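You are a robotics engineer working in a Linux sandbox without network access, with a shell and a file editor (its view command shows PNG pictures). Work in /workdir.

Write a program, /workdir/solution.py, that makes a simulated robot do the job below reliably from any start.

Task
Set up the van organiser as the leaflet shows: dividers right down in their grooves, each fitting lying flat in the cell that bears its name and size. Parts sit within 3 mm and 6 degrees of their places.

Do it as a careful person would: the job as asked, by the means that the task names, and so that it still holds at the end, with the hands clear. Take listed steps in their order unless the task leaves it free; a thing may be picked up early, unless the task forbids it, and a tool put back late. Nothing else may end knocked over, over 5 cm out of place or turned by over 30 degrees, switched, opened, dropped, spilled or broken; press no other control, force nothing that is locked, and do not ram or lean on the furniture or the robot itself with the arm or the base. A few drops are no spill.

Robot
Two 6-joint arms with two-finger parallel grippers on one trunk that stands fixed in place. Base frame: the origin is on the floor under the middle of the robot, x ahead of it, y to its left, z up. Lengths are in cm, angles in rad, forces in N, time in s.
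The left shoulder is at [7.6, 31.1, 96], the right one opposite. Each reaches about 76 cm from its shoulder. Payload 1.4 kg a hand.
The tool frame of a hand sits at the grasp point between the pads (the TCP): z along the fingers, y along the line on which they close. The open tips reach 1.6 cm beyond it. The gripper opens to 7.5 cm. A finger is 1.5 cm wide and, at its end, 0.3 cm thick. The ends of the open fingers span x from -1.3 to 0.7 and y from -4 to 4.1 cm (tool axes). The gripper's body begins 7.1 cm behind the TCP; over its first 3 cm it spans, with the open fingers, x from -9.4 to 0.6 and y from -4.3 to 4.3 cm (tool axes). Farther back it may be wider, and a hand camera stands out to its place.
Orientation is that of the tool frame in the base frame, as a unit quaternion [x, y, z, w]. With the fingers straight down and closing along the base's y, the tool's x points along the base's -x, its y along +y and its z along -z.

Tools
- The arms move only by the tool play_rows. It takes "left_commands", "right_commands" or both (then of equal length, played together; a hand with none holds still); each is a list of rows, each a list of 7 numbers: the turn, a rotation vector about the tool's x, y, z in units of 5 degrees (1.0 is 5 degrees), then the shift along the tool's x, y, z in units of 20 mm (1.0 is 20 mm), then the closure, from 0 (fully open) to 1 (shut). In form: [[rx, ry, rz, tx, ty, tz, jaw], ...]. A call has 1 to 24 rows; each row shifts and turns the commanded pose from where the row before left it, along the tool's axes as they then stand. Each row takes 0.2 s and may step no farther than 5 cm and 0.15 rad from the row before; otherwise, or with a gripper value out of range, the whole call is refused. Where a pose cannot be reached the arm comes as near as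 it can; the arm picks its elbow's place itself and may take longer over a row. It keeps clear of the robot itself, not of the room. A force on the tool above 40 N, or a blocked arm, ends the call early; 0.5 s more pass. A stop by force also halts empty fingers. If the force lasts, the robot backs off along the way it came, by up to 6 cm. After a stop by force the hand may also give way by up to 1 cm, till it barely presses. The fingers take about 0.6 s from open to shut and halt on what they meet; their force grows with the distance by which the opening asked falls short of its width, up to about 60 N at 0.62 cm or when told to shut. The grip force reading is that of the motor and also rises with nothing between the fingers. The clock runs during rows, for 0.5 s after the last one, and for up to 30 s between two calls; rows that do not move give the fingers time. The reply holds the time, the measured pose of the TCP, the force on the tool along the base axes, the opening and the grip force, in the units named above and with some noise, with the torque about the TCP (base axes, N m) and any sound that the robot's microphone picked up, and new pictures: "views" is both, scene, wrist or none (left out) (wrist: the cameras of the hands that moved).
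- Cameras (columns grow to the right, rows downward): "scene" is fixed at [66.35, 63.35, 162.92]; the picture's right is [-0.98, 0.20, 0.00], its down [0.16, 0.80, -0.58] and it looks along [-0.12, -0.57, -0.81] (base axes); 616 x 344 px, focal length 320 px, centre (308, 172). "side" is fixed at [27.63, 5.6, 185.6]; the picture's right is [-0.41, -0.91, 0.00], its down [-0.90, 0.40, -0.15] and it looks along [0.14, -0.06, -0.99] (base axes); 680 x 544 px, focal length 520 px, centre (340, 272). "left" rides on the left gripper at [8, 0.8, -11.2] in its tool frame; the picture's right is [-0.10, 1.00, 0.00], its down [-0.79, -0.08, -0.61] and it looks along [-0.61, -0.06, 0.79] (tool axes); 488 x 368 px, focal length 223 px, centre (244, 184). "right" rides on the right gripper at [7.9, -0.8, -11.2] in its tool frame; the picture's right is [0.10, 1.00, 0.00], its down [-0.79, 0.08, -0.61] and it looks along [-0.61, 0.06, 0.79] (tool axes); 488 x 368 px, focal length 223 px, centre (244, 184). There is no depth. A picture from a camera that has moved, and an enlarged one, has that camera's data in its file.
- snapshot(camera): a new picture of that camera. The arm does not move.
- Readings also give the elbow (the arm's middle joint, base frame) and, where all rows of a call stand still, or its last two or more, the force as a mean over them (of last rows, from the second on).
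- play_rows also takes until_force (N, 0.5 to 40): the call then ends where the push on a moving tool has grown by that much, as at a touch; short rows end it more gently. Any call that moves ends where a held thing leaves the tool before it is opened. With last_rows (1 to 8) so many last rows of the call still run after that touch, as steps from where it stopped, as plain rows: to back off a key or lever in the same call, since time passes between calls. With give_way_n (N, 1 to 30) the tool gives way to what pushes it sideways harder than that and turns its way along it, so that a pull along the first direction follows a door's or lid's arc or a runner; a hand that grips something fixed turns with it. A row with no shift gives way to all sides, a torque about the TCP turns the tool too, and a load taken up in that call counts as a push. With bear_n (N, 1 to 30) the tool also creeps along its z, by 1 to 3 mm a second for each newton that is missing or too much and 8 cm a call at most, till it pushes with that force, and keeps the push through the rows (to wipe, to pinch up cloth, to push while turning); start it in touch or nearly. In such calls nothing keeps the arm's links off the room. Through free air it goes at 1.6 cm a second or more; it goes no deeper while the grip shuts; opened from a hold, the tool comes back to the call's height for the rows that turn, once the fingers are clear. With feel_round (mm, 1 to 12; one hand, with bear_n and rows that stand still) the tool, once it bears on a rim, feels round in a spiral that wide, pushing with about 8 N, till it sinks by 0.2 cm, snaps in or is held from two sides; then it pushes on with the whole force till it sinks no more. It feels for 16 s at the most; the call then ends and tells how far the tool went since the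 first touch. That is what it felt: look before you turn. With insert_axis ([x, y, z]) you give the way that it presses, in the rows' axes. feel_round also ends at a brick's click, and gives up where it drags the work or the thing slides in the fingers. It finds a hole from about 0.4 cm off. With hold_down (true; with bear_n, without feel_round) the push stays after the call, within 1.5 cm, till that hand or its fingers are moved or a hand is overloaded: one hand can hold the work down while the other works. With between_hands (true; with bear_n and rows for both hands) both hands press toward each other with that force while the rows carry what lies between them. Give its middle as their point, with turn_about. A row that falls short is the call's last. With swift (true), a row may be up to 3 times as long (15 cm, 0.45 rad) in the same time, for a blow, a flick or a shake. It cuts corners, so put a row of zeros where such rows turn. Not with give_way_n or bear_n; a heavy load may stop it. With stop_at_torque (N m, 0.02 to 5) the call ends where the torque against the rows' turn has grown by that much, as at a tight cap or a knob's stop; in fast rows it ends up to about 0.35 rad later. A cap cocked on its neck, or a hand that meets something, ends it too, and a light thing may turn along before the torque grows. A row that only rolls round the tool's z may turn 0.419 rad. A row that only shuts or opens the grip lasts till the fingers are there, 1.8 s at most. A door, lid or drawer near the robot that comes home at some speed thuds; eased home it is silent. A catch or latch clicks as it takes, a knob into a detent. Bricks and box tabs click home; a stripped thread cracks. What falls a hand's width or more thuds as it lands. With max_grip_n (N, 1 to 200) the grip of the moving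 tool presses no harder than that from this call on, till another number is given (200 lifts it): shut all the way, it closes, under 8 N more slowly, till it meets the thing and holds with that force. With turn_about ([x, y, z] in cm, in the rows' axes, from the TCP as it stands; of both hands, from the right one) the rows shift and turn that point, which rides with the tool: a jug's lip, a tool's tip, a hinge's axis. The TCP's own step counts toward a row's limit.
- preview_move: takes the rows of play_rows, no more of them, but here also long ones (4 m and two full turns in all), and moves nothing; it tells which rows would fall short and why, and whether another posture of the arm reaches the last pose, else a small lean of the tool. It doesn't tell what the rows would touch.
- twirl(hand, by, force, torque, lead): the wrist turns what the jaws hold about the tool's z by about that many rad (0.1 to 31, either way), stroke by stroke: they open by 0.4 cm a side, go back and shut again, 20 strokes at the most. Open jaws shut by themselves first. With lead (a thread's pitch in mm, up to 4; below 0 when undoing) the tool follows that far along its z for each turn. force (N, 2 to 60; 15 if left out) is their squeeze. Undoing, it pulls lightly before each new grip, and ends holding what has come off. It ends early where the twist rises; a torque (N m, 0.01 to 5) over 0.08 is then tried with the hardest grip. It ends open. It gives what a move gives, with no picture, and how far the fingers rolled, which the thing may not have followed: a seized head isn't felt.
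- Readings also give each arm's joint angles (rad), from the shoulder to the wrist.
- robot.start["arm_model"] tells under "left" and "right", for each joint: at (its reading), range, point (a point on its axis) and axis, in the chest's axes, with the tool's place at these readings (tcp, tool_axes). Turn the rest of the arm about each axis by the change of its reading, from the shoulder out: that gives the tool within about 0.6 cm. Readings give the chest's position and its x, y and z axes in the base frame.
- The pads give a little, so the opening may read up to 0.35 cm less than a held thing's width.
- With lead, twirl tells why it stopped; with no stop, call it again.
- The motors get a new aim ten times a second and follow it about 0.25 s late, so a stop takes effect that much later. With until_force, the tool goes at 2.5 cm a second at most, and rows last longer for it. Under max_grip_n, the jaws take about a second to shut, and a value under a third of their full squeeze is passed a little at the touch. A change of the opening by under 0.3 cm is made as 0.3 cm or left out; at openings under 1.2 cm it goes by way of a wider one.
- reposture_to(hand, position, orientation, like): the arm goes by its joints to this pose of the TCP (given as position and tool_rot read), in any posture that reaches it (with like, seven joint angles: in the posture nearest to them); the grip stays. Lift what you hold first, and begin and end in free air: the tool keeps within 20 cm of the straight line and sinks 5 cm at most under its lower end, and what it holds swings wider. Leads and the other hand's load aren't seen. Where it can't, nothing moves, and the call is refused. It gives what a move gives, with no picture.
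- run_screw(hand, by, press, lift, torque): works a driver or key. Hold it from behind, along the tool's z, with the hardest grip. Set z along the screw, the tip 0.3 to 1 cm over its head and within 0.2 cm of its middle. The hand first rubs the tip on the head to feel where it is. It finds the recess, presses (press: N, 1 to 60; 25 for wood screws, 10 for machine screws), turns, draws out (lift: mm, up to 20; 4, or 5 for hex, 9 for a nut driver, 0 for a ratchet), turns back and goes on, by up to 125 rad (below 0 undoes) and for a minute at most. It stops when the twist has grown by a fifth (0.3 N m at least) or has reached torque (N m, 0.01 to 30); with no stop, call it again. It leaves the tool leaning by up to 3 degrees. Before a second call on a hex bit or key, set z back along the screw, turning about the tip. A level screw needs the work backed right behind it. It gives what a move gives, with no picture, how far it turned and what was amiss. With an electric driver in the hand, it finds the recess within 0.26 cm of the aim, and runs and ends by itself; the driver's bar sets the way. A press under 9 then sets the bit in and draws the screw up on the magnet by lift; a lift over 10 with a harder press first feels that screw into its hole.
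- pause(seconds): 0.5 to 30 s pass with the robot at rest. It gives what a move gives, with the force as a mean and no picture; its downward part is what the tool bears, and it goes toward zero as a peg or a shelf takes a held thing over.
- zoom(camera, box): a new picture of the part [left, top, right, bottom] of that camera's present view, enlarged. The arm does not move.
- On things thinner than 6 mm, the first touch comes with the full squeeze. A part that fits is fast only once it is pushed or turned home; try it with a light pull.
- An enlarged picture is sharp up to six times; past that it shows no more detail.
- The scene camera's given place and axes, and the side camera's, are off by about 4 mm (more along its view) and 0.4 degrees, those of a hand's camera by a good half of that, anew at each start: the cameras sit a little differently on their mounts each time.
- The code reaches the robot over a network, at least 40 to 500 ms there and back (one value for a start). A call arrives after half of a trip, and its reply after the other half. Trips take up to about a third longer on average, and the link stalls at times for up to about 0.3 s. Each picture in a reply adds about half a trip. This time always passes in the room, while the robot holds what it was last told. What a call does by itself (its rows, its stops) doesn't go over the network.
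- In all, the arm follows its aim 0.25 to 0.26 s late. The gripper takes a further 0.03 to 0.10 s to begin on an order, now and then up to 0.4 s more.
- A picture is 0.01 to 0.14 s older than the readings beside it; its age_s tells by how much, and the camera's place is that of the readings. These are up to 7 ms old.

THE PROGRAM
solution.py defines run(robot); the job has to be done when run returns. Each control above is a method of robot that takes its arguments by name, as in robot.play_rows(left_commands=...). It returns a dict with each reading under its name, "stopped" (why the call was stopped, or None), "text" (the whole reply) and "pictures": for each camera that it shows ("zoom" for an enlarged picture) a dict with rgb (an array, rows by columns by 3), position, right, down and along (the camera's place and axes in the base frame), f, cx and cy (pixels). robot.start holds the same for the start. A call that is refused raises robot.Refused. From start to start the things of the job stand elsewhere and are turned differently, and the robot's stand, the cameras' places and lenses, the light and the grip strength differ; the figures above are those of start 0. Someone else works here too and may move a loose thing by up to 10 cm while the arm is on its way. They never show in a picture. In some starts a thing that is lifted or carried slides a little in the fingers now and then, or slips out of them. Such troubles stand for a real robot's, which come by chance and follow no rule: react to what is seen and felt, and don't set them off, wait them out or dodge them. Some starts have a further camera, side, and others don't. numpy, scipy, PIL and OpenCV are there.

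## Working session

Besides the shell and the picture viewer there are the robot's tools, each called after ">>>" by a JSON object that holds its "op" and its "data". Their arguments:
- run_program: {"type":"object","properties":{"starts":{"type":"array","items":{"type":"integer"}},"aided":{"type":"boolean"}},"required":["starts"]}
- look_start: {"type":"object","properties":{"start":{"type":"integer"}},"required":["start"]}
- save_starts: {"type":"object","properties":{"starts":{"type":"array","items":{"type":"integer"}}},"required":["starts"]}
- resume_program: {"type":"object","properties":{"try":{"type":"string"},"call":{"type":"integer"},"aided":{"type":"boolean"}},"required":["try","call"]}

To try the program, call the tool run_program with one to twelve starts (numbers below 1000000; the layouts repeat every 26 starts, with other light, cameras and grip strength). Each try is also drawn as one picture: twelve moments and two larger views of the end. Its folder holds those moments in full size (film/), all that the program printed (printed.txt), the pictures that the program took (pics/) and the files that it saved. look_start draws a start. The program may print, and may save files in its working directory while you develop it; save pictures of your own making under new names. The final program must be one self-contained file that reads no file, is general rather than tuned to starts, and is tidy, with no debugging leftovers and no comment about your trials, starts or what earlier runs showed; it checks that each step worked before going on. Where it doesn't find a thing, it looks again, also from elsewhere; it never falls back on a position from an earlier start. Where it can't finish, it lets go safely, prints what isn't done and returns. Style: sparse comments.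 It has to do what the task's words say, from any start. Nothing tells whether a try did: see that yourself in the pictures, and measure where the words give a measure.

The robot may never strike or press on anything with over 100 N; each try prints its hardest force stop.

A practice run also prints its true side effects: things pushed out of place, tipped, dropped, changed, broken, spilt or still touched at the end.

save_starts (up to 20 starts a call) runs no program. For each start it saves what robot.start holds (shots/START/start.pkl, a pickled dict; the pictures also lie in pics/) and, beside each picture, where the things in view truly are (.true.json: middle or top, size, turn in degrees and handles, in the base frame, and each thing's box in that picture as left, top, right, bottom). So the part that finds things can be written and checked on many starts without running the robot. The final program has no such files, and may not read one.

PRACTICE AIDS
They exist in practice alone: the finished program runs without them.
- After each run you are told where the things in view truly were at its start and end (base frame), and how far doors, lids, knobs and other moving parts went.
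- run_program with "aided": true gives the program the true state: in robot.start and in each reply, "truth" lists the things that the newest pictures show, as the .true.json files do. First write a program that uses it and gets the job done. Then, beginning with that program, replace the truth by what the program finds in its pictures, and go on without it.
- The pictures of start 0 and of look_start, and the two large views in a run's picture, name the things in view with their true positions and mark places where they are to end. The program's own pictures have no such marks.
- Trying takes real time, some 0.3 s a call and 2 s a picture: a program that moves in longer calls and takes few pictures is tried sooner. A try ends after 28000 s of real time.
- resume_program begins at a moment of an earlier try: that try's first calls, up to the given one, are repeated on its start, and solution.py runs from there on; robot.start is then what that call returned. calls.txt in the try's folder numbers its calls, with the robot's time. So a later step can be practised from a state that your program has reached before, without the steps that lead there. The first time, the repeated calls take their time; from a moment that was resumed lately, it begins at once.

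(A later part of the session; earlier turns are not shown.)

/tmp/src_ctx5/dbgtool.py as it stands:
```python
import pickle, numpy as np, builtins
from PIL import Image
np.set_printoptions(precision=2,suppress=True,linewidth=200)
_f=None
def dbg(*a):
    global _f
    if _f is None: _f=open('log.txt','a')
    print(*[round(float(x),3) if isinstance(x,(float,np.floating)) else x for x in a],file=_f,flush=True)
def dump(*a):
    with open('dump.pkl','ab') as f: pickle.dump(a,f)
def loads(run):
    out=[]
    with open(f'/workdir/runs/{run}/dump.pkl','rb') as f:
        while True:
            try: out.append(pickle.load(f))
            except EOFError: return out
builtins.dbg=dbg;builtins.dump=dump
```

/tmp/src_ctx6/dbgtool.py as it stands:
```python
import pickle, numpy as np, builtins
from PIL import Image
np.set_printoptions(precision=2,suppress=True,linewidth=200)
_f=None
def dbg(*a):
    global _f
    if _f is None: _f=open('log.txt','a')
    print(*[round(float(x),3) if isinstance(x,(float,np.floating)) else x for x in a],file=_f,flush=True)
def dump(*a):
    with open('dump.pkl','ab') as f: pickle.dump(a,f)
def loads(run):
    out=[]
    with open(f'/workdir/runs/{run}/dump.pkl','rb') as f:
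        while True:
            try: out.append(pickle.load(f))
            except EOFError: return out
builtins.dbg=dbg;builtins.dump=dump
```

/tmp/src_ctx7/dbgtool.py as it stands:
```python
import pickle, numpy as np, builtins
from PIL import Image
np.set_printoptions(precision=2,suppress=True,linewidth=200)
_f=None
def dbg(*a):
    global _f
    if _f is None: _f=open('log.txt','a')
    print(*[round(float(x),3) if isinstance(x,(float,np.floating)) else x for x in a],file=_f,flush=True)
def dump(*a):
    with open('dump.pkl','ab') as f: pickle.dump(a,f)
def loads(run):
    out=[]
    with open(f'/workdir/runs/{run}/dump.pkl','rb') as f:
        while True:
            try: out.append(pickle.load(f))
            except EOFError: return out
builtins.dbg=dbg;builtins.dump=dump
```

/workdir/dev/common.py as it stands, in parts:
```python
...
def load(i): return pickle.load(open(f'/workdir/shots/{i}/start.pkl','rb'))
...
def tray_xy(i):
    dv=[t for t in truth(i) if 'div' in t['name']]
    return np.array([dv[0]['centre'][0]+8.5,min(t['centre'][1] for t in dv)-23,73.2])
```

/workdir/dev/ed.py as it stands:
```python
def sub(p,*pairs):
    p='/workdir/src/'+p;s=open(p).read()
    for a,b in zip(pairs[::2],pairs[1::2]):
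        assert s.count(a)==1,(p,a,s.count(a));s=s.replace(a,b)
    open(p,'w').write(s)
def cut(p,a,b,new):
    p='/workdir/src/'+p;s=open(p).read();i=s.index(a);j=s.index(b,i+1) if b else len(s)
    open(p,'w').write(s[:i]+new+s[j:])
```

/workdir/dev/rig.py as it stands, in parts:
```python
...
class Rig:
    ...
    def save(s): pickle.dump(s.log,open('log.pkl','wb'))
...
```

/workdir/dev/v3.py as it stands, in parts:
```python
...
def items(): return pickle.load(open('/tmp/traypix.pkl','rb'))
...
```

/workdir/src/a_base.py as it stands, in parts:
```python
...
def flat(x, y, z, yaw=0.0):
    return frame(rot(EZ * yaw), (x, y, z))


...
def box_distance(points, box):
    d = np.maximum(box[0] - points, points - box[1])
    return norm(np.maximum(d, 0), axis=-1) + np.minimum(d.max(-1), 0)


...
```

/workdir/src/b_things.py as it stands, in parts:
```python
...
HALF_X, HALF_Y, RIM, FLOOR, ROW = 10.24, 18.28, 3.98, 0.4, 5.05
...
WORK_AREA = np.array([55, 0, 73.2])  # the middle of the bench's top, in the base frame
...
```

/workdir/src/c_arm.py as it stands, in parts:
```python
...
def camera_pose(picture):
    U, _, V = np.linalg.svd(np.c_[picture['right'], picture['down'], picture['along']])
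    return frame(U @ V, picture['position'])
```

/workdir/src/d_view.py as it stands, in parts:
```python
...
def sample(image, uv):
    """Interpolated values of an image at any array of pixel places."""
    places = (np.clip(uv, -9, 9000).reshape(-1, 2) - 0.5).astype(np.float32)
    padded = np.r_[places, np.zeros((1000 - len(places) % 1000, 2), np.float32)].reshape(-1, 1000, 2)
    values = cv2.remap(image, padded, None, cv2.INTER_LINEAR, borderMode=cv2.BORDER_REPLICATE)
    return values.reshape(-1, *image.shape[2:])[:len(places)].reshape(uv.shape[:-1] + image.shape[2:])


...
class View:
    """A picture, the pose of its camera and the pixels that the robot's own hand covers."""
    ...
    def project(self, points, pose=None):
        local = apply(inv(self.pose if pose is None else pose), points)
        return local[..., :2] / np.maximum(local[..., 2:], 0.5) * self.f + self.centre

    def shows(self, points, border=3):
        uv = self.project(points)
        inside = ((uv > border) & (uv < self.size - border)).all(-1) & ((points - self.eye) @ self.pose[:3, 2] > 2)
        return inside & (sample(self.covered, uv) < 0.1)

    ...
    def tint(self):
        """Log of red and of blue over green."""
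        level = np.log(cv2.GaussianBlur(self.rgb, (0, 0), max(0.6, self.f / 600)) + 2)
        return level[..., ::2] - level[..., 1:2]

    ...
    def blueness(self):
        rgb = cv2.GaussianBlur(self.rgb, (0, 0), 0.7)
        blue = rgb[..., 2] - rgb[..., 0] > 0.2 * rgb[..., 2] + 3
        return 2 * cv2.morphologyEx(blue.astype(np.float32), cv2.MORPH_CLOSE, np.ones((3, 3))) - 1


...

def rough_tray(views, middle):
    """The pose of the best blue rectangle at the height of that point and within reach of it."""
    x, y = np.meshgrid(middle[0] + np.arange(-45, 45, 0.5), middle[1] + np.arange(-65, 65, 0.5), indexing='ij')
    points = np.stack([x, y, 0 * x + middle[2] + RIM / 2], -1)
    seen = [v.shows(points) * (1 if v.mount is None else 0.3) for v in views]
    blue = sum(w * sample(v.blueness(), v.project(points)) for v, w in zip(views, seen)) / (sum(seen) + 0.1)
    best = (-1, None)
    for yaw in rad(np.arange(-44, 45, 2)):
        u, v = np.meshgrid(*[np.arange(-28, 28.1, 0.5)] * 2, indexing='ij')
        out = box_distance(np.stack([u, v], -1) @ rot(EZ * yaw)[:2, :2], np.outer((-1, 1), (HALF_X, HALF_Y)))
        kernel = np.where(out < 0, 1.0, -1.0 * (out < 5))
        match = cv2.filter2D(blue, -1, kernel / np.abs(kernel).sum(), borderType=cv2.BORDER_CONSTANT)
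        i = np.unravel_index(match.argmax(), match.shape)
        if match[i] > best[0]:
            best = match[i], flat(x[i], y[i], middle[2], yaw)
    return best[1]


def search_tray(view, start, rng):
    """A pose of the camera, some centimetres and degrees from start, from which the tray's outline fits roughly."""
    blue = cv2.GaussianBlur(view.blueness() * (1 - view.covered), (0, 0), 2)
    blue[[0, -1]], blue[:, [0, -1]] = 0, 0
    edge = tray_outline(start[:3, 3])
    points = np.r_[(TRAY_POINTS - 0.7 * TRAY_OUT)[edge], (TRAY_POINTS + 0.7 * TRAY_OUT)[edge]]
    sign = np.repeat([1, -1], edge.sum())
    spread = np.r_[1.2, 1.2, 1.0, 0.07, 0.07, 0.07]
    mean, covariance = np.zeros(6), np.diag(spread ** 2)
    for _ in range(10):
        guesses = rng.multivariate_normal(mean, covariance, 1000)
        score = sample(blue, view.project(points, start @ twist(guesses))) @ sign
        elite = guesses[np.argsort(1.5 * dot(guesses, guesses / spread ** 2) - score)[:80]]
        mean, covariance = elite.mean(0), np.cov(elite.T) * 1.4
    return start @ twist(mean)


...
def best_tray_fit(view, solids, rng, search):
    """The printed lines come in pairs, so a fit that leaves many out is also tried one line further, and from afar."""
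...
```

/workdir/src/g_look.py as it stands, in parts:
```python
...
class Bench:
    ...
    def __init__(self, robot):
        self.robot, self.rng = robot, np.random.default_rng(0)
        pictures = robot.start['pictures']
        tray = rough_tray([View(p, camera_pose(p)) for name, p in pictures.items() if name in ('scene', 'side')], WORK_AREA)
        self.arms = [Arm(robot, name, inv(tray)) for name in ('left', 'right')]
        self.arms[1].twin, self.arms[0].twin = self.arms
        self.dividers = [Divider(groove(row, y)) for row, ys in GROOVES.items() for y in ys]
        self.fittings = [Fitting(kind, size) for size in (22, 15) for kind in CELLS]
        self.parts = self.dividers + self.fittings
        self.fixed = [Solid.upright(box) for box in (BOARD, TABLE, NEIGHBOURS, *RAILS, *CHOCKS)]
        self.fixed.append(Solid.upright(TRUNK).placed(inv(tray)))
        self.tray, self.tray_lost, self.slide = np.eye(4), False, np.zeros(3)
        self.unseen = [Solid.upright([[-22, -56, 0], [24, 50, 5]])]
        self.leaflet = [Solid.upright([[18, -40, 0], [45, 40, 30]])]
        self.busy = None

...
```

View /workdir/runs/041_start208/film.png

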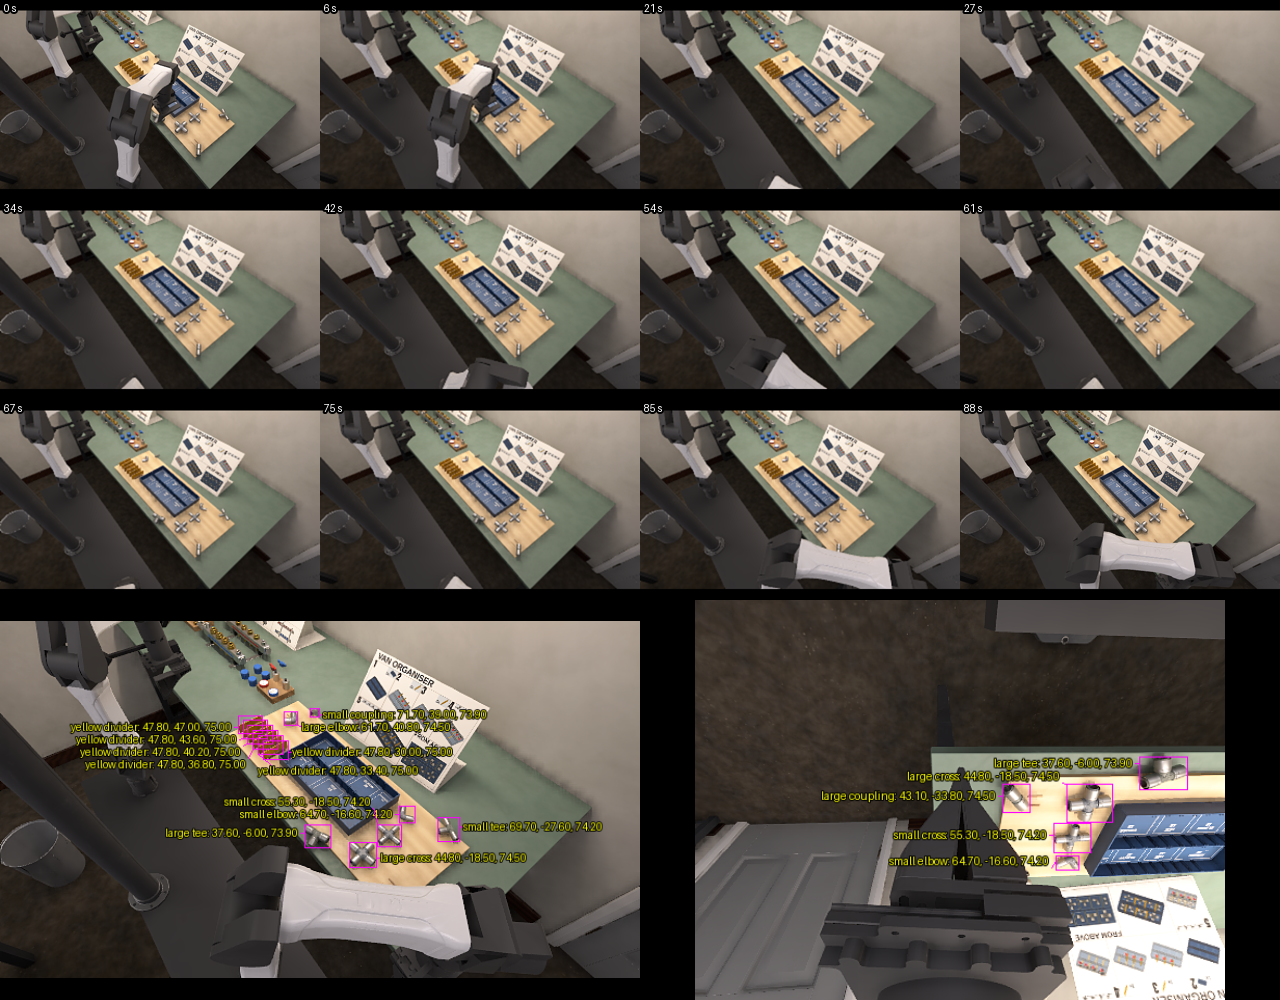

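```bash
cd /workdir && python3 - <<'E'
from PIL import Image
ims=[Image.open(f'runs/041_start208/pics/000_{n}.png').convert('RGB') for n in ('scene','side','left','right')]
W=max(ims[0].width+ims[1].width,ims[2].width+ims[3].width);H=max(ims[0].height,ims[1].height)+ims[2].height
o=Image.new('RGB',(W,H));o.paste(ims[0],(0,0));o.paste(ims[1],(ims[0].width,0));h=max(ims[0].height,ims[1].height);o.paste(ims[2],(0,h));o.paste(ims[3],(ims[2].width,h));o.save('view/a.png')
E
cat runs/041_start208/pics/000_scene.json; ls shots | wc -l; ls shots | tr '\n' ' '; cat dev/common.py; grep -h "^origin" runs/0[2-4]*/log.txt | awk '{print}' | sort | uniq -c | sort -rn | head -5
```

```text
{"position": [7.58, -47.71, 160.88], "right": [0.7925, -0.6098, 0.0], "down": [-0.4895, -0.6362, -0.5964], "along": [0.3637, 0.4727, -0.8027], "f": 331.0, "cx": 308.0, "cy": 172.0, "age_s": 0.036}40
0 1 10 11 12 13 14 15 16 17 18 19 2 20 21 22 23 24 25 26 27 28 29 3 30 31 32 33 34 35 36 37 38 39 4 5 6 7 8 9 import pickle, json, numpy as np, os, glob
from PIL import Image
def load(i): return pickle.load(open(f'/workdir/shots/{i}/start.pkl','rb'))
def truth(i):
    T=[]
    for f in sorted(glob.glob(f'/workdir/shots/{i}/pics/*.true.json')):
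        for t in json.load(open(f))['things']:
            if not any(u['name']==t['name'] and u['centre']==t['centre'] for u in T): T.append(t)
    return T
def tray_xy(i):
    dv=[t for t in truth(i) if 'div' in t['name']]
    return np.array([dv[0]['centre'][0]+8.5,min(t['centre'][1] for t in dv)-23,73.2])
      4 origin [56.3  2.  73.2] [57.   2.  73.2]
      3 origin [56.3 -3.  73.2] [56.5 -3.  73.2]
      3 origin [56.3 -3.  73.2] [56.  -3.  73.2]
      3 origin [56.3  2.  73.2] [56.   2.  73.2]
      3 origin [51.3  2.  73.2] [51.5  2.  73.2]
```

View /workdir/view/a.png

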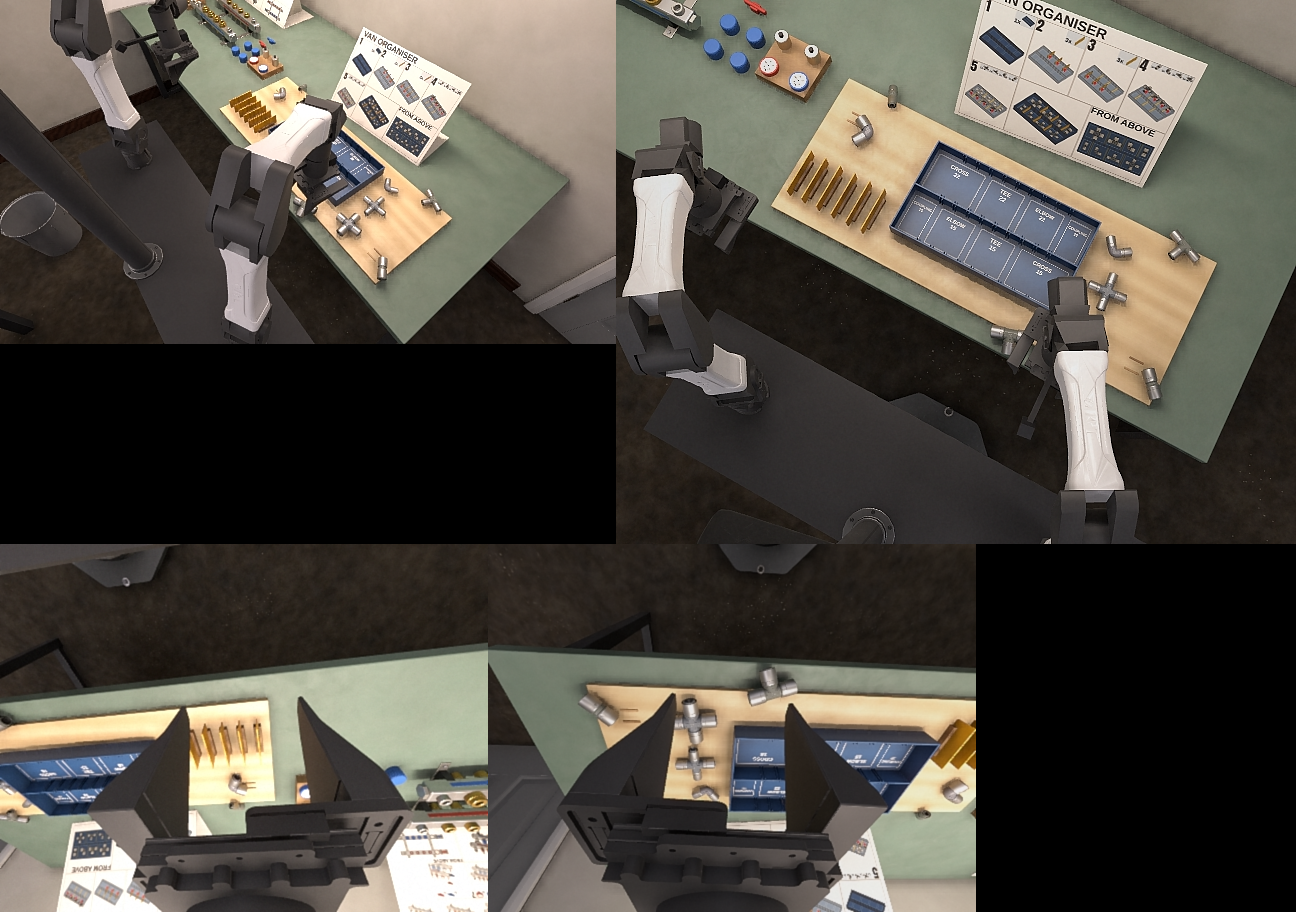

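```bash
cd /workdir && cat > dev/x3.py <<'E'
import sys,glob,json,re,pickle; sys.path[:0]=['/workdir/src','/workdir/dev']
from dbgtool import *
from h_job import *
from common import load,tray_xy
def starts():
    S={}
    for d in glob.glob('/workdir/shots/*'): S[int(d.split('/')[-1])]=d
    for d in glob.glob('/workdir/runs/*_start*'):
        n=int(d.split('start')[-1])
        if n not in S and glob.glob(d+'/pics/000_scene.png') and int(d.split('/')[-1][:3]) not in range(34,40): S[n]=d
    out={}
    for n,d in sorted(S.items()):
        P={}
        for nm in ('scene','side','left','right'):
            f=glob.glob(f'{d}/pics/000_{nm}.png')
            if f: P[nm]=dict(json.load(open(f[0][:-3]+'json')),rgb=np.array(Image.open(f[0]).convert('RGB')))
        out[n]=P
    return out
TR={k:tray_xy(k) for k in range(26)}
if __name__=='__main__':
    S=starts();print(len(S))
    gx,gy=np.meshgrid(np.arange(-9,9.1,.5),np.arange(-17,17.1,.5));G=np.c_[gx.ravel(),gy.ravel(),0*gx.ravel()+2]
    for n,P in S.items():
        o=TR[n%26];w=[]
        for nm,p in P.items():
            v=View(p,camera_pose(p));pts=G+o;ok=v.shows(pts)
            if ok.sum()<50: w.append(nm+' -');continue
            t=sample(v.tint,v.project(pts[ok]));b=t[:,1]-t[:,0]
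            w.append('%s %.2f br %.2f/%.2f'%(nm,(sample(v.blueness(),v.project(pts[ok]))>0).mean(),np.percentile(b,40),np.percentile(b,70)))
        T=rough_tray([View(p,camera_pose(p)) for nm,p in P.items() if nm in('scene','side')],WORK_AREA)
        print(n,(T[:2,3]-o[:2]).round(1),round(np.degrees(np.arctan2(T[1,0],T[0,0]))),' | '.join(w))
E
cd dev && python3 x3.py | cut -c1-170
```

```text
102
0 [1.2 0. ] 0 scene 0.48 br 0.22/0.30 | side 0.71 br 0.27/0.36 | left 0.62 br 0.29/0.72 | right 0.65 br 0.28/0.69
1 [ 0.7 -2. ] 0 scene 0.41 br -0.12/0.38 | side 0.85 br 0.31/0.42 | left 0.91 br 0.49/0.76 | right 0.61 br 0.23/0.45
2 [0.2 0. ] 0 scene 0.52 br 0.12/0.39 | side 0.63 br 0.24/0.33 | left 0.83 br 0.52/0.81 | right 0.60 br 0.22/0.54
3 [ 0.2 -0.5] 0 scene 0.96 br 0.45/0.52 | side 0.38 br 0.15/0.26 | left 0.91 br 0.58/0.75 | right 0.70 br 0.31/0.48
4 [0.2 0. ] 0 scene 0.18 br 0.00/0.05 | side 0.96 br 0.50/0.61 | left 0.66 br 0.34/0.87 | right 0.63 br 0.28/0.60
5 [ 0.2 -1. ] 0 scene 0.87 br 0.39/0.52 | side 0.52 br 0.20/0.32 | left 0.65 br 0.29/0.63 | right 0.59 br 0.22/0.51
6 [0.2 0. ] 2 scene 0.96 br 0.52/0.67 | side 0.71 br 0.28/0.43 | left 0.81 br 0.42/0.63 | right 0.97 br 0.51/0.65
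7 [0.2 0.5] 0 scene 0.87 br 0.35/0.50 | side 0.43 br 0.17/0.29 | left 0.94 br 0.61/0.76 | right 0.56 br 0.07/0.63
8 [0.7 0. ] 0 scene 0.92 br 0.42/0.56 | side 0.64 br 0.25/0.32 | left 0.75 br 0.43/0.70 | right 0.67 br 0.28/0.43
9 [1.2 0.5] 0 scene 0.36 br -0.00/0.29 | side 0.35 br 0.17/0.26 | left 0.70 br 0.31/0.66 | right 0.71 br 0.37/0.74
10 [0.7 0. ] 0 scene 0.23 br -0.15/0.07 | side 0.09 br 0.03/0.18 | left 0.82 br 0.45/0.62 | right 0.63 br 0.26/0.40
11 [-1.3  0. ] 0 scene 0.93 br 0.44/0.56 | side 0.23 br -0.12/0.19 | left 0.69 br 0.31/0.56 | right 0.71 br 0.31/0.50
12 [-0.3  0.5] 0 scene 0.95 br 0.50/0.62 | side 0.50 br 0.20/0.31 | left 0.87 br 0.51/0.76 | right 0.58 br 0.18/0.55
13 [ 0.2 -1.5] 0 scene 0.76 br 0.29/0.36 | side 0.40 br 0.18/0.28 | left 0.98 br 0.74/1.07 | right 0.64 br 0.28/0.67
14 [ 0.2 -0.5] 0 scene 0.95 br 0.42/0.55 | side 0.47 br 0.14/0.32 | left 0.75 br 0.41/0.66 | right 0.67 br 0.28/0.48
15 [ 1.2 -1. ] 0 scene 0.92 br 0.50/0.64 | side 0.47 br 0.06/0.43 | left 0.83 br 0.48/0.71 | right 0.87 br 0.47/0.68
16 [0.7 0. ] 0 scene 0.23 br -0.04/0.21 | side 0.17 br 0.10/0.20 | left 0.59 br 0.23/0.68 | right 0.57 br 0.22/0.44
17 [0.7 0. ] 0 scene 0.37 br -0.00/0.27 | side 0.35 br 0.18/0.26 | left 0.67 br 0.29/0.65 | right 0.71 br 0.30/0.51
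18 [0.2 1. ] 0 scene 0.31 br -0.09/0.25 | side 0.54 br 0.22/0.31 | left 0.72 br 0.36/0.65 | right 0.76 br 0.46/0.69
19 [0.2 0.5] 0 scene 0.98 br 0.49/0.71 | side 0.42 br 0.19/0.28 | left 0.76 br 0.40/0.66 | right 0.56 br 0.23/0.48
20 [0.2 0. ] 0 scene 0.97 br 0.53/0.66 | side 0.60 br 0.23/0.40 | left 0.79 br 0.47/0.73 | right 0.81 br 0.38/0.57
21 [0.2 0.5] 0 scene 0.99 br 0.50/0.61 | side 0.95 br 0.36/0.42 | left 0.71 br 0.39/0.76 | right 0.91 br 0.48/0.66
22 [0.2 1. ] 0 scene 0.23 br -0.11/-0.01 | side 0.23 br 0.15/0.21 | left 0.52 br 0.02/0.61 | right 0.48 br 0.01/0.47
23 [0.2 0.5] 0 scene 0.62 br 0.24/0.34 | side 0.48 br 0.20/0.29 | left 0.81 br 0.43/0.75 | right 0.44 br 0.14/0.34
24 [0.2 0.5] 0 scene 0.96 br 0.39/0.47 | side 0.84 br 0.32/0.40 | left 0.89 br 0.50/0.73 | right 0.58 br 0.20/0.60
25 [1.2 0.5] 0 scene 0.62 br 0.23/0.38 | side 0.82 br 0.29/0.40 | left 0.81 br 0.43/0.76 | right 0.57 br 0.19/0.56
26 [0.2 0.5] 0 scene 0.48 br 0.07/0.44 | side 0.62 br 0.24/0.30 | left 0.58 br 0.19/0.65 | right 0.51 br 0.06/0.48
27 [0.7 0. ] 0 scene 0.68 br 0.26/0.36 | side 0.48 br 0.21/0.28 | left 0.82 br 0.38/0.63 | right 0.72 br 0.36/0.63
28 [0.2 0. ] 0 scene 0.94 br 0.40/0.55 | side 0.56 br 0.23/0.31 | left 0.81 br 0.46/0.68 | right 0.52 br 0.16/0.42
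29 [-0.3 -0.5] 0 scene 0.97 br 0.41/0.49 | side 0.69 br 0.27/0.36 | left 0.94 br 0.73/0.83 | right 0.71 br 0.37/0.58
30 [ 0.7 -0.5] 0 scene 0.34 br -0.07/0.26 | side 0.38 br 0.20/0.26 | left 0.57 br 0.17/0.67 | right 0.59 br 0.19/0.50
31 [0.7 0.5] 0 scene 0.96 br 0.39/0.47 | side 0.66 br 0.26/0.33 | left 0.90 br 0.55/0.80 | right 0.54 br 0.15/0.44
32 [ 0.7 -0.5] 0 scene 0.95 br 0.54/0.76 | side 0.43 br -0.00/0.33 | left 0.75 br 0.37/0.62 | right 0.62 br 0.26/0.49
33 [ 0.2 -0.5] 0 scene 0.46 br -0.02/0.42 | side 0.94 br 0.37/0.46 | left 0.86 br 0.53/0.74 | right 0.51 br -0.05/0.56
34 [-0.3  0. ] 0 scene 1.00 br 0.55/0.66 | side 0.90 br 0.37/0.45 | left 0.87 br 0.45/0.80 | right 0.65 br 0.38/0.72
35 [-0.3  0. ] 0 scene 0.90 br 0.36/0.47 | side 0.91 br 0.33/0.44 | left 0.95 br 0.59/0.77 | right 0.72 br 0.38/0.68
36 [-0.3  0. ] 0 scene 0.27 br -0.03/0.18 | side 0.94 br 0.41/0.51 | left 0.65 br 0.28/0.51 | right 0.84 br 0.44/0.81
37 [ 0.2 -1.5] 2 scene 0.99 br 0.55/0.69 | side 0.88 br 0.42/0.57 | left 0.90 br 0.60/0.77 | right 0.86 br 0.46/0.67
38 [ 0.7 -1. ] 0 scene 0.98 br 0.53/0.65 | side 0.28 br 0.18/0.24 | left 0.97 br 0.70/1.04 | right 0.48 br 0.04/0.50
39 [0.2 1.5] 0 scene 0.89 br 0.36/0.47 | side 0.34 br 0.18/0.26 | left 0.80 br 0.48/0.81 | right 0.63 br 0.28/0.66
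40 [-0.8 -0.5] 0 scene 0.96 br 0.51/0.67 | side 0.38 br 0.02/0.28 | left 0.68 br 0.33/0.61 | right 0.58 br 0.22/0.40
41 [ 0.2 -1.5] 2 scene 0.97 br 0.57/0.75 | side 0.94 br 0.39/0.50 | left 0.62 br 0.27/0.69 | right 0.91 br 0.46/0.62
42 [0.7 1. ] 0 scene 0.39 br 0.06/0.38 | side 0.83 br 0.39/0.48 | left 0.82 br 0.61/1.04 | right 0.64 br 0.33/0.63
43 [0.7 0.5] 0 scene 0.46 br -0.11/0.44 | side 0.75 br 0.30/0.39 | left 0.78 br 0.45/0.67 | right 0.68 br 0.31/0.62
44 [0.7 0.5] 0 scene 0.51 br 0.15/0.38 | side 0.80 br 0.29/0.39 | left 0.77 br 0.44/0.69 | right 0.69 br 0.34/0.61
45 [ 0.2 -0.5] 0 scene 1.00 br 0.49/0.61 | side 0.95 br 0.38/0.45 | left 0.96 br 0.71/1.11 | right 0.96 br 0.66/1.05
46 [ 0.2 -0.5] 0 scene 0.46 br -0.03/0.40 | side 0.55 br 0.23/0.32 | left 0.63 br 0.27/0.65 | right 0.70 br 0.32/0.56
48 [1.2 1. ] 0 scene 0.49 br 0.21/0.31 | side 0.56 br 0.23/0.30 | left 0.67 br 0.32/0.72 | right 0.60 br 0.23/0.75
49 [0.2 0. ] 0 scene 0.48 br -0.02/0.48 | side 0.92 br 0.39/0.48 | left 0.89 br 0.54/0.77 | right 0.46 br -0.00/0.52
50 [0.2 0.5] 0 scene 0.52 br 0.03/0.47 | side 0.82 br 0.30/0.37 | left 0.84 br 0.46/0.75 | right 0.58 br 0.21/0.56
65 [-0.3  0. ] 0 scene 0.30 br -0.00/0.23 | side 0.79 br 0.29/0.38 | left 0.71 br 0.38/0.76 | right 0.60 br 0.23/0.63
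104 [-0.3  0. ] 0 scene 0.92 br 0.40/0.51 | side 0.82 br 0.31/0.37 | left 0.64 br 0.33/0.79 | right 0.55 br 0.13/0.47
105 [-0.8 -1.5] 0 scene 0.87 br 0.34/0.47 | side 0.30 br 0.19/0.24 | left 0.76 br 0.38/0.73 | right 0.71 br 0.36/0.60
111 [-0.3  0. ] 0 scene 0.92 br 0.31/0.39 | side 0.73 br 0.28/0.40 | left 0.93 br 0.59/0.81 | right 0.64 br 0.27/0.67
112 [-0.8  0. ] 0 scene 0.95 br 0.38/0.49 | side 0.89 br 0.37/0.48 | left 0.68 br 0.29/0.65 | right 0.67 br 0.30/0.54
114 [-0.3  0. ] 0 scene 0.43 br -0.09/0.42 | side 0.55 br 0.15/0.35 | left 0.79 br 0.40/0.62 | right 0.62 br 0.26/0.41
117 [0.2 0. ] 0 scene 0.96 br 0.41/0.49 | side 0.89 br 0.32/0.40 | left 0.71 br 0.37/0.74 | right 0.81 br 0.47/0.73
120 [ 1.2 -0.5] 0 scene 0.90 br 0.42/0.59 | side 0.87 br 0.30/0.36 | left 0.76 br 0.45/0.84 | right 0.71 br 0.35/0.54
125 [0.7 0. ] 0 scene 0.92 br 0.48/0.63 | side 0.70 br 0.25/0.33 | left 0.66 br 0.28/0.61 | right 0.58 br 0.21/0.51
126 [-0.3  0. ] 0 scene 0.30 br -0.08/0.24 | side 0.20 br 0.12/0.21 | left 0.67 br 0.33/0.72 | right 0.57 br 0.19/0.60
127 [1.7 0. ] 0 scene 0.90 br 0.40/0.52 | side 0.22 br 0.16/0.23 | left 0.88 br 0.57/0.85 | right 0.44 br 0.11/0.35
128 [0.7 1. ] 0 scene 0.34 br 0.01/0.30 | side 0.77 br 0.31/0.39 | left 0.87 br 0.52/0.84 | right 0.66 br 0.34/0.61
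129 [0.7 0. ] 0 scene 0.46 br 0.17/0.28 | side 0.24 br 0.16/0.23 | left 0.87 br 0.58/0.76 | right 0.60 br 0.21/0.51
132 [ 0.7 -0.5] 0 scene 0.16 br -0.04/0.01 | side 0.60 br 0.23/0.34 | left 0.73 br 0.36/0.68 | right 0.63 br 0.25/0.48
133 [0.2 0. ] 0 scene 0.71 br 0.31/0.43 | side 0.94 br 0.41/0.51 | left 0.71 br 0.42/0.69 | right 0.83 br 0.49/0.65
134 [-0.3  0. ] 2 scene 0.97 br 0.54/0.67 | side 0.80 br 0.28/0.35 | left 0.74 br 0.47/0.98 | right 0.63 br 0.29/0.63
135 [ 1.7 -1. ] -2 scene 0.58 br 0.20/0.51 | side 0.59 br 0.22/0.35 | left 0.67 br 0.40/0.69 | right 0.76 br 0.40/0.63
136 [0.2 0.5] 0 scene 0.19 br -0.12/0.12 | side 0.23 br 0.16/0.24 | left 0.83 br 0.48/0.72 | right 0.76 br 0.37/0.62
139 [0.7 0.5] 0 scene 0.30 br -0.04/0.26 | side 0.52 br 0.21/0.31 | left 0.82 br 0.51/0.76 | right 0.67 br 0.34/0.68
142 [0.2 0. ] 0 scene 0.85 br 0.29/0.37 | side 0.84 br 0.31/0.39 | left 0.82 br 0.46/0.71 | right 0.54 br 0.14/0.55
143 [0.7 0. ] 0 scene 0.95 br 0.43/0.52 | side 0.88 br 0.31/0.38 | left 0.88 br 0.55/0.80 | right 0.94 br 0.43/0.69
146 [0.2 0.5] 0 scene 0.94 br 0.41/0.58 | side 0.95 br 0.41/0.51 | left 0.77 br 0.53/0.88 | right 0.75 br 0.34/0.49
152 [ 0.2 -1. ] 0 scene 0.73 br 0.33/0.46 | side 0.48 br 0.21/0.31 | left 0.64 br 0.30/0.70 | right 0.46 br -0.01/0.48
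153 [-0.3  0.5] 0 scene 0.93 br 0.41/0.54 | side 0.37 br 0.19/0.28 | left 0.93 br 0.70/1.01 | right 0.54 br 0.18/0.41
154 [0.2 0. ] 0 scene 0.94 br 0.44/0.55 | side 0.64 br 0.25/0.32 | left 0.91 br 0.50/0.86 | right 0.64 br 0.27/0.56
155 [-0.3  0.5] 0 scene 0.57 br 0.20/0.49 | side 0.71 br 0.26/0.36 | left 0.88 br 0.65/1.03 | right 0.64 br 0.33/0.61
156 [-0.3  0.5] 0 scene 0.97 br 0.56/0.70 | side 0.82 br 0.37/0.47 | left 0.67 br 0.39/0.78 | right 0.56 br 0.06/0.62
157 [-0.3  0. ] 2 scene 0.99 br 0.58/0.69 | side 0.93 br 0.32/0.37 | left 0.86 br 0.60/0.93 | right 0.71 br 0.38/0.66
163 [0.7 0. ] 0 scene 0.17 br 0.00/0.02 | side 0.88 br 0.30/0.37 | left 0.75 br 0.37/0.59 | right 0.53 br 0.07/0.59
164 [ 0.2 -0.5] 0 scene 0.29 br -0.09/0.22 | side 0.92 br 0.39/0.49 | left 0.76 br 0.42/0.73 | right 0.67 br 0.29/0.55
167 [1.2 0.5] 0 scene 0.99 br 0.56/0.70 | side 0.60 br 0.24/0.42 | left 0.69 br 0.33/0.63 | right 0.77 br 0.47/0.71
170 [0.7 0. ] 4 scene 0.87 br 0.44/0.59 | side 0.49 br -0.03/0.36 | left 0.77 br 0.45/0.73 | right 0.87 br 0.42/0.59
171 [0.2 0.5] -2 scene 0.32 br -0.12/0.25 | side 0.89 br 0.35/0.45 | left 0.71 br 0.36/0.61 | right 0.78 br 0.38/0.62
183 [ 0.2 -2. ] 0 scene 0.92 br 0.40/0.52 | side 0.20 br 0.11/0.22 | left 0.87 br 0.44/0.72 | right 0.61 br 0.25/0.48
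184 [0.7 0. ] 0 scene 0.46 br -0.02/0.36 | side 0.66 br 0.28/0.42 | left 0.87 br 0.56/0.77 | right 0.58 br 0.20/0.48
188 [ 0.7 -2. ] 0 scene 0.93 br 0.50/0.64 | side 0.57 br 0.24/0.33 | left 0.80 br 0.44/0.69 | right 0.74 br 0.37/0.62
192 [ 0.7 -2.5] 0 scene 0.49 br -0.03/0.46 | side 0.83 br 0.30/0.39 | left 0.94 br 0.55/0.72 | right 0.94 br 0.59/0.92
196 [-0.8 -0.5] 0 scene 0.95 br 0.49/0.60 | side 0.61 br 0.24/0.41 | left 0.78 br 0.52/0.81 | right 0.66 br 0.30/0.54
200 [0.7 2.5] 0 scene 0.25 br -0.02/0.20 | side 0.57 br 0.21/0.32 | left 0.89 br 0.58/0.81 | right 0.79 br 0.42/0.63
201 [0.2 0. ] 0 scene 0.98 br 0.46/0.58 | side 0.67 br 0.32/0.49 | left 0.72 br 0.39/0.65 | right 0.64 br 0.26/0.45
208 [-46.3 -60.5] 28 scene 0.17 br -0.09/0.05 | side 0.10 br 0.15/0.20 | left 0.59 br 0.21/0.66 | right 0.40 br -0.03/0.36
211 [-2.3 -1. ] 0 scene 0.90 br 0.46/0.56 | side 0.45 br 0.20/0.29 | left 0.92 br 0.65/0.75 | right 0.72 br 0.31/0.46
212 [0.2 0. ] 0 scene 0.90 br 0.35/0.46 | side 0.68 br 0.26/0.36 | left 0.76 br 0.54/1.02 | right 0.63 br 0.29/0.65
213 [ 0.2 -1. ] 0 scene 0.39 br 0.01/0.39 | side 0.57 br 0.18/0.41 | left 0.66 br 0.32/0.64 | right 0.79 br 0.45/0.67
215 [0.2 0. ] 0 scene 0.58 br 0.22/0.39 | side 0.97 br 0.56/0.66 | left 0.80 br 0.39/0.67 | right 0.49 br 0.08/0.65
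221 [0.2 1. ] 0 scene 0.95 br 0.35/0.44 | side 0.92 br 0.32/0.37 | left 0.87 br 0.53/0.80 | right 0.83 br 0.45/0.79
224 [ 0.7 -1. ] 0 scene 0.89 br 0.41/0.54 | side 0.91 br 0.38/0.48 | left 0.80 br 0.53/0.85 | right 0.80 br 0.50/0.92
229 [0.7 0.5] 0 scene 0.98 br 0.48/0.58 | side 0.57 br 0.22/0.31 | left 0.93 br 0.64/0.86 | right 0.60 br 0.22/0.50
230 [0.2 2.5] 2 scene 0.94 br 0.43/0.63 | side 0.96 br 0.50/0.64 | left 0.84 br 0.45/0.64 | right 0.65 br 0.31/0.91
231 [-1.8 -1. ] 0 scene 0.92 br 0.41/0.52 | side 0.06 br 0.06/0.15 | left 0.84 br 0.50/0.79 | right 0.57 br 0.15/0.48
232 [-0.3 -1. ] 0 scene 0.95 br 0.45/0.56 | side 0.35 br 0.15/0.27 | left 0.81 br 0.44/0.72 | right 0.55 br 0.09/0.51
247 [-0.3  0. ] 0 scene 0.97 br 0.51/0.63 | side 0.93 br 0.33/0.39 | left 0.79 br 0.49/0.79 | right 0.97 br 0.48/0.70
```

```bash
cd /workdir && cat > dev/x4.py <<'E'
from x3 import *
def rough2(views, middle, wrist=1.0):
    x, y = np.meshgrid(middle[0] + np.arange(-45, 45, 0.5), middle[1] + np.arange(-65, 65, 0.5), indexing='ij')
    points = np.stack([x, y, 0 * x + middle[2] + RIM / 2], -1)
    blue = sum((wrist if v.size[0]<500 else 1) * v.shows(points) * sample(v.tint @ np.float32([-1, 1]), v.project(points)).clip(-0.4, 0.4) for v in views)
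    best = (-1, None);M=[]
    for yaw in rad(np.arange(-44, 45, 2)):
        u, v = np.meshgrid(*[np.arange(-28, 28.1, 0.5)] * 2, indexing='ij')
        out = box_distance(np.stack([u, v], -1) @ rot(EZ * yaw)[:2, :2], np.outer((-1, 1), (HALF_X, HALF_Y)))
        inside, ring = out < 0, (out >= 0) & (out < 4.5)
        match = cv2.filter2D(blue, -1, inside / inside.sum() - ring / ring.sum(), borderType=cv2.BORDER_CONSTANT);M.append(match)
        i = np.unravel_index(match.argmax(), match.shape)
        if match[i] > best[0]:
            best = match[i], flat(x[i], y[i], middle[2], yaw)
    far=np.hypot(x-best[1][0,3],y-best[1][1,3])>15
    return best[1],best[0],np.max(M,0)[far].max()
if __name__=='__main__':
    S=starts()
    for label,names,w in (('all',('scene','side','left','right'),.5),('no side',('scene','left','right'),.5),('no side .25',('scene','left','right'),.25),('scene',('scene',),1),('wrists',('left','right'),1)):
        E=[]
        for n,P in S.items():
            T,a,b=rough2([View(P[k],camera_pose(P[k])) for k in names],WORK_AREA,w)
            E.append((n,*(T[:2,3]-TR[n%26][:2]),np.degrees(np.arctan2(T[1,0],T[0,0])),a,b/a))
        E=np.array(E);d=norm(E[:,1:3],axis=1)
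        print(label,'mean',E[:,1:4].mean(0),'dist',np.percentile(d,[50,90,97,100]),'yaw',np.percentile(abs(E[:,3]),[50,90,97,100]),'rival',np.percentile(E[:,5],[50,90,100]))
        print(E[np.argsort(-d-abs(E[:,3])/2)[:5]])
E
cd dev && time python3 x4.py
```

```text
all mean [-0.03  0.13  0.2 ] dist [0.58 1.04 1.51 3.51] yaw [0. 2. 2. 2.] rival [0.48 0.53 0.74]
[[230.    -0.3    3.5    2.     1.16   0.74]
 [ 11.    -0.3   -1.     2.     1.19   0.53]
 [ 30.    -0.3   -1.    -2.     1.1    0.42]
 [ 24.     0.2    1.    -2.     1.41   0.47]
 [128.     0.2    1.     2.     1.09   0.47]]
no side mean [-0.22  0.07  0.31] dist [1.04 1.85 2.38 3.59] yaw [0. 2. 4. 6.] rival [0.51 0.58 0.69]
[[192.     0.7   -3.5    2.     0.48   0.69]
 [139.    -0.8    0.5    6.     0.67   0.49]
 [ 22.    -0.8    0.     6.     0.57   0.52]
 [156.    -0.8    2.5    2.     0.95   0.57]
 [230.    -0.8    3.5    0.     0.72   0.63]]
no side .25 mean [-0.19  0.05  0.27] dist [1.04 1.98 2.5  3.59] yaw [0. 2. 4. 4.] rival [0.52 0.59 0.71]
[[192.     0.7   -3.     2.     0.44   0.71]
 [230.    -0.8    3.5    0.     0.66   0.64]
 [ 10.     0.7   -1.     4.     0.39   0.65]
 [200.    -0.3    2.     2.     0.46   0.45]
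 [ 22.    -0.8    0.5    4.     0.4    0.55]]
scene mean [-0.06  0.2   0.12] dist [1.35 2.59 3.08 4.08] yaw [0.   2.   3.94 6.  ] rival [0.54 0.67 0.73]
[[192.     0.7   -3.5    4.     0.39   0.69]
 [167.     0.7    3.    -2.     0.45   0.64]
 [230.    -0.8    4.     0.     0.6    0.67]
 [201.    -0.3    4.     0.     0.57   0.6 ]
 [ 49.     0.7   -0.5   -6.     0.32   0.63]]
wrists mean [-0.49  0.38  0.63] dist [2.09 3.58 5.   5.72] yaw [ 2. 10. 12. 16.] rival [0.55 0.67 0.91]
[[ 31.     5.7    0.5  -12.     0.52   0.57]
 [230.     1.7    3.5   14.     0.32   0.6 ]
 [ 48.    -3.3   -4.5  -10.     0.59   0.49]
 [183.     1.7    1.5   16.     0.62   0.56]
 [127.    -0.3    5.     8.     0.56   0.52]]
real	1m34.647s
user	1m32.414s
sys	0m2.345s
```

```bash
cd /workdir && python3 - <<'E'
import sys; sys.path.insert(0,'dev')
from ed import sub,cut
cut('d_view.py','def rough_tray','def search_tray','''def rough_tray(views, middle):
    """The pose of the rectangle that is bluest against its surroundings, at the height of that point and within reach of it."""
    x, y = np.meshgrid(middle[0] + np.arange(-45, 45, 0.5), middle[1] + np.arange(-65, 65, 0.5), indexing='ij')
    points = np.stack([x, y, 0 * x + middle[2] + RIM / 2], -1)
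    blue = sum(v.shows(points) * sample(v.tint[..., 1] - v.tint[..., 0], v.project(points)).clip(-0.4, 0.4) for v in views)
    best = (-1, None)
    for yaw in rad(np.arange(-44, 45, 2)):
        u, v = np.meshgrid(*[np.arange(-28, 28.1, 0.5)] * 2, indexing='ij')
        out = box_distance(np.stack([u, v], -1) @ rot(EZ * yaw)[:2, :2], np.outer((-1, 1), (HALF_X, HALF_Y)))
        inside, ring = out < 0, (out >= 0) & (out < 4.5)
        match = cv2.filter2D(blue, -1, inside / inside.sum() - ring / ring.sum(), borderType=cv2.BORDER_CONSTANT)
        i = np.unravel_index(match.argmax(), match.shape)
        if match[i] > best[0]:
            best = match[i], flat(x[i], y[i], middle[2], yaw)
    return best[1]


''')
sub('g_look.py',"""        pictures = robot.start['pictures']
        tray = rough_tray([View(p, camera_pose(p)) for name, p in pictures.items() if name in ('scene', 'side')], WORK_AREA)
""","""        tray = rough_tray([View(p, camera_pose(p)) for p in robot.start['pictures'].values()], WORK_AREA)
""")
E
cat > dev/x5.py <<'E'
from x3 import *
S=starts()
for label,names in (('all',('scene','side','left','right')),('no side',('scene','left','right'))):
    E=[]
    for n,P in S.items():
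        T=rough_tray([View(P[k],camera_pose(P[k])) for k in names],WORK_AREA)
        E.append((n,*(T[:2,3]-TR[n%26][:2]),np.degrees(np.arctan2(T[1,0],T[0,0]))))
    E=np.array(E);d=norm(E[:,1:3],axis=1)
    print(label,'mean',E[:,1:4].mean(0),'dist',np.percentile(d,[50,90,97,100]),'yaw',np.percentile(abs(E[:,3]),[50,90,97,100]))
E
cat > dev/x6.py <<'E'
# first sight with a bad rough pose
import sys,glob,pickle; sys.path[:0]=['/workdir/src','/workdir/dev']
from dbgtool import *
from h_job import *
rng=np.random.default_rng(1)
def first(run):
    out={}
    with open(run+'/dump.pkl','rb') as f:
        while len(out)<2:
            try: a=pickle.load(f)
            except EOFError: break
            if a[0]=='look' and a[1] not in out: out[a[1]]=a
    return out.values()
res=[]
for run in sorted(glob.glob('/workdir/runs/04[01]_*')):
    if '208' in run: continue
    for _,name,q,lean,width,pic,solids,guess,truth,slide,base0,mount0,load in first(run):
        ref=best_tray_fit(View(pic,guess,mount0,width),[],rng,True);row=[ref.firm]
        for r,yaw in ((2,3),(3.5,6),(5,10)):
            a=rng.uniform(0,6.3);g=flat(r*np.cos(a),r*np.sin(a),0,rad(yaw)*rng.choice([-1,1]))@guess
            f=best_tray_fit(View(pic,g,mount0,width),[],rng,True);ok=f.good and f.firm
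            right=gap(f.pose,ref.pose)[0]<.3
            g2=inv(rough_tray([View(pic,g,mount0,width)],np.zeros(3)))@g
            f2=best_tray_fit(View(pic,g2,mount0,width),[],rng,True)
            row+=[ok and right,ok and not right,f2.good and f2.firm and gap(f2.pose,ref.pose)[0]<.3]
        res.append(row)
print(len(res),np.mean(res,0))
E
cd dev && python3 x5.py & cd /workdir/dev && python3 x6.py; wait
```

```text
all mean [-0.07  0.14  0.25] dist [0.58 1.22 1.53 3.51] yaw [0. 2. 2. 4.]
no side mean [-0.34  0.15  0.35] dist [1.04 2.02 2.62 3.59] yaw [2. 2. 4. 8.]
46 [1.   0.98 0.   0.87 0.78 0.   0.89 0.83 0.   0.89]
```

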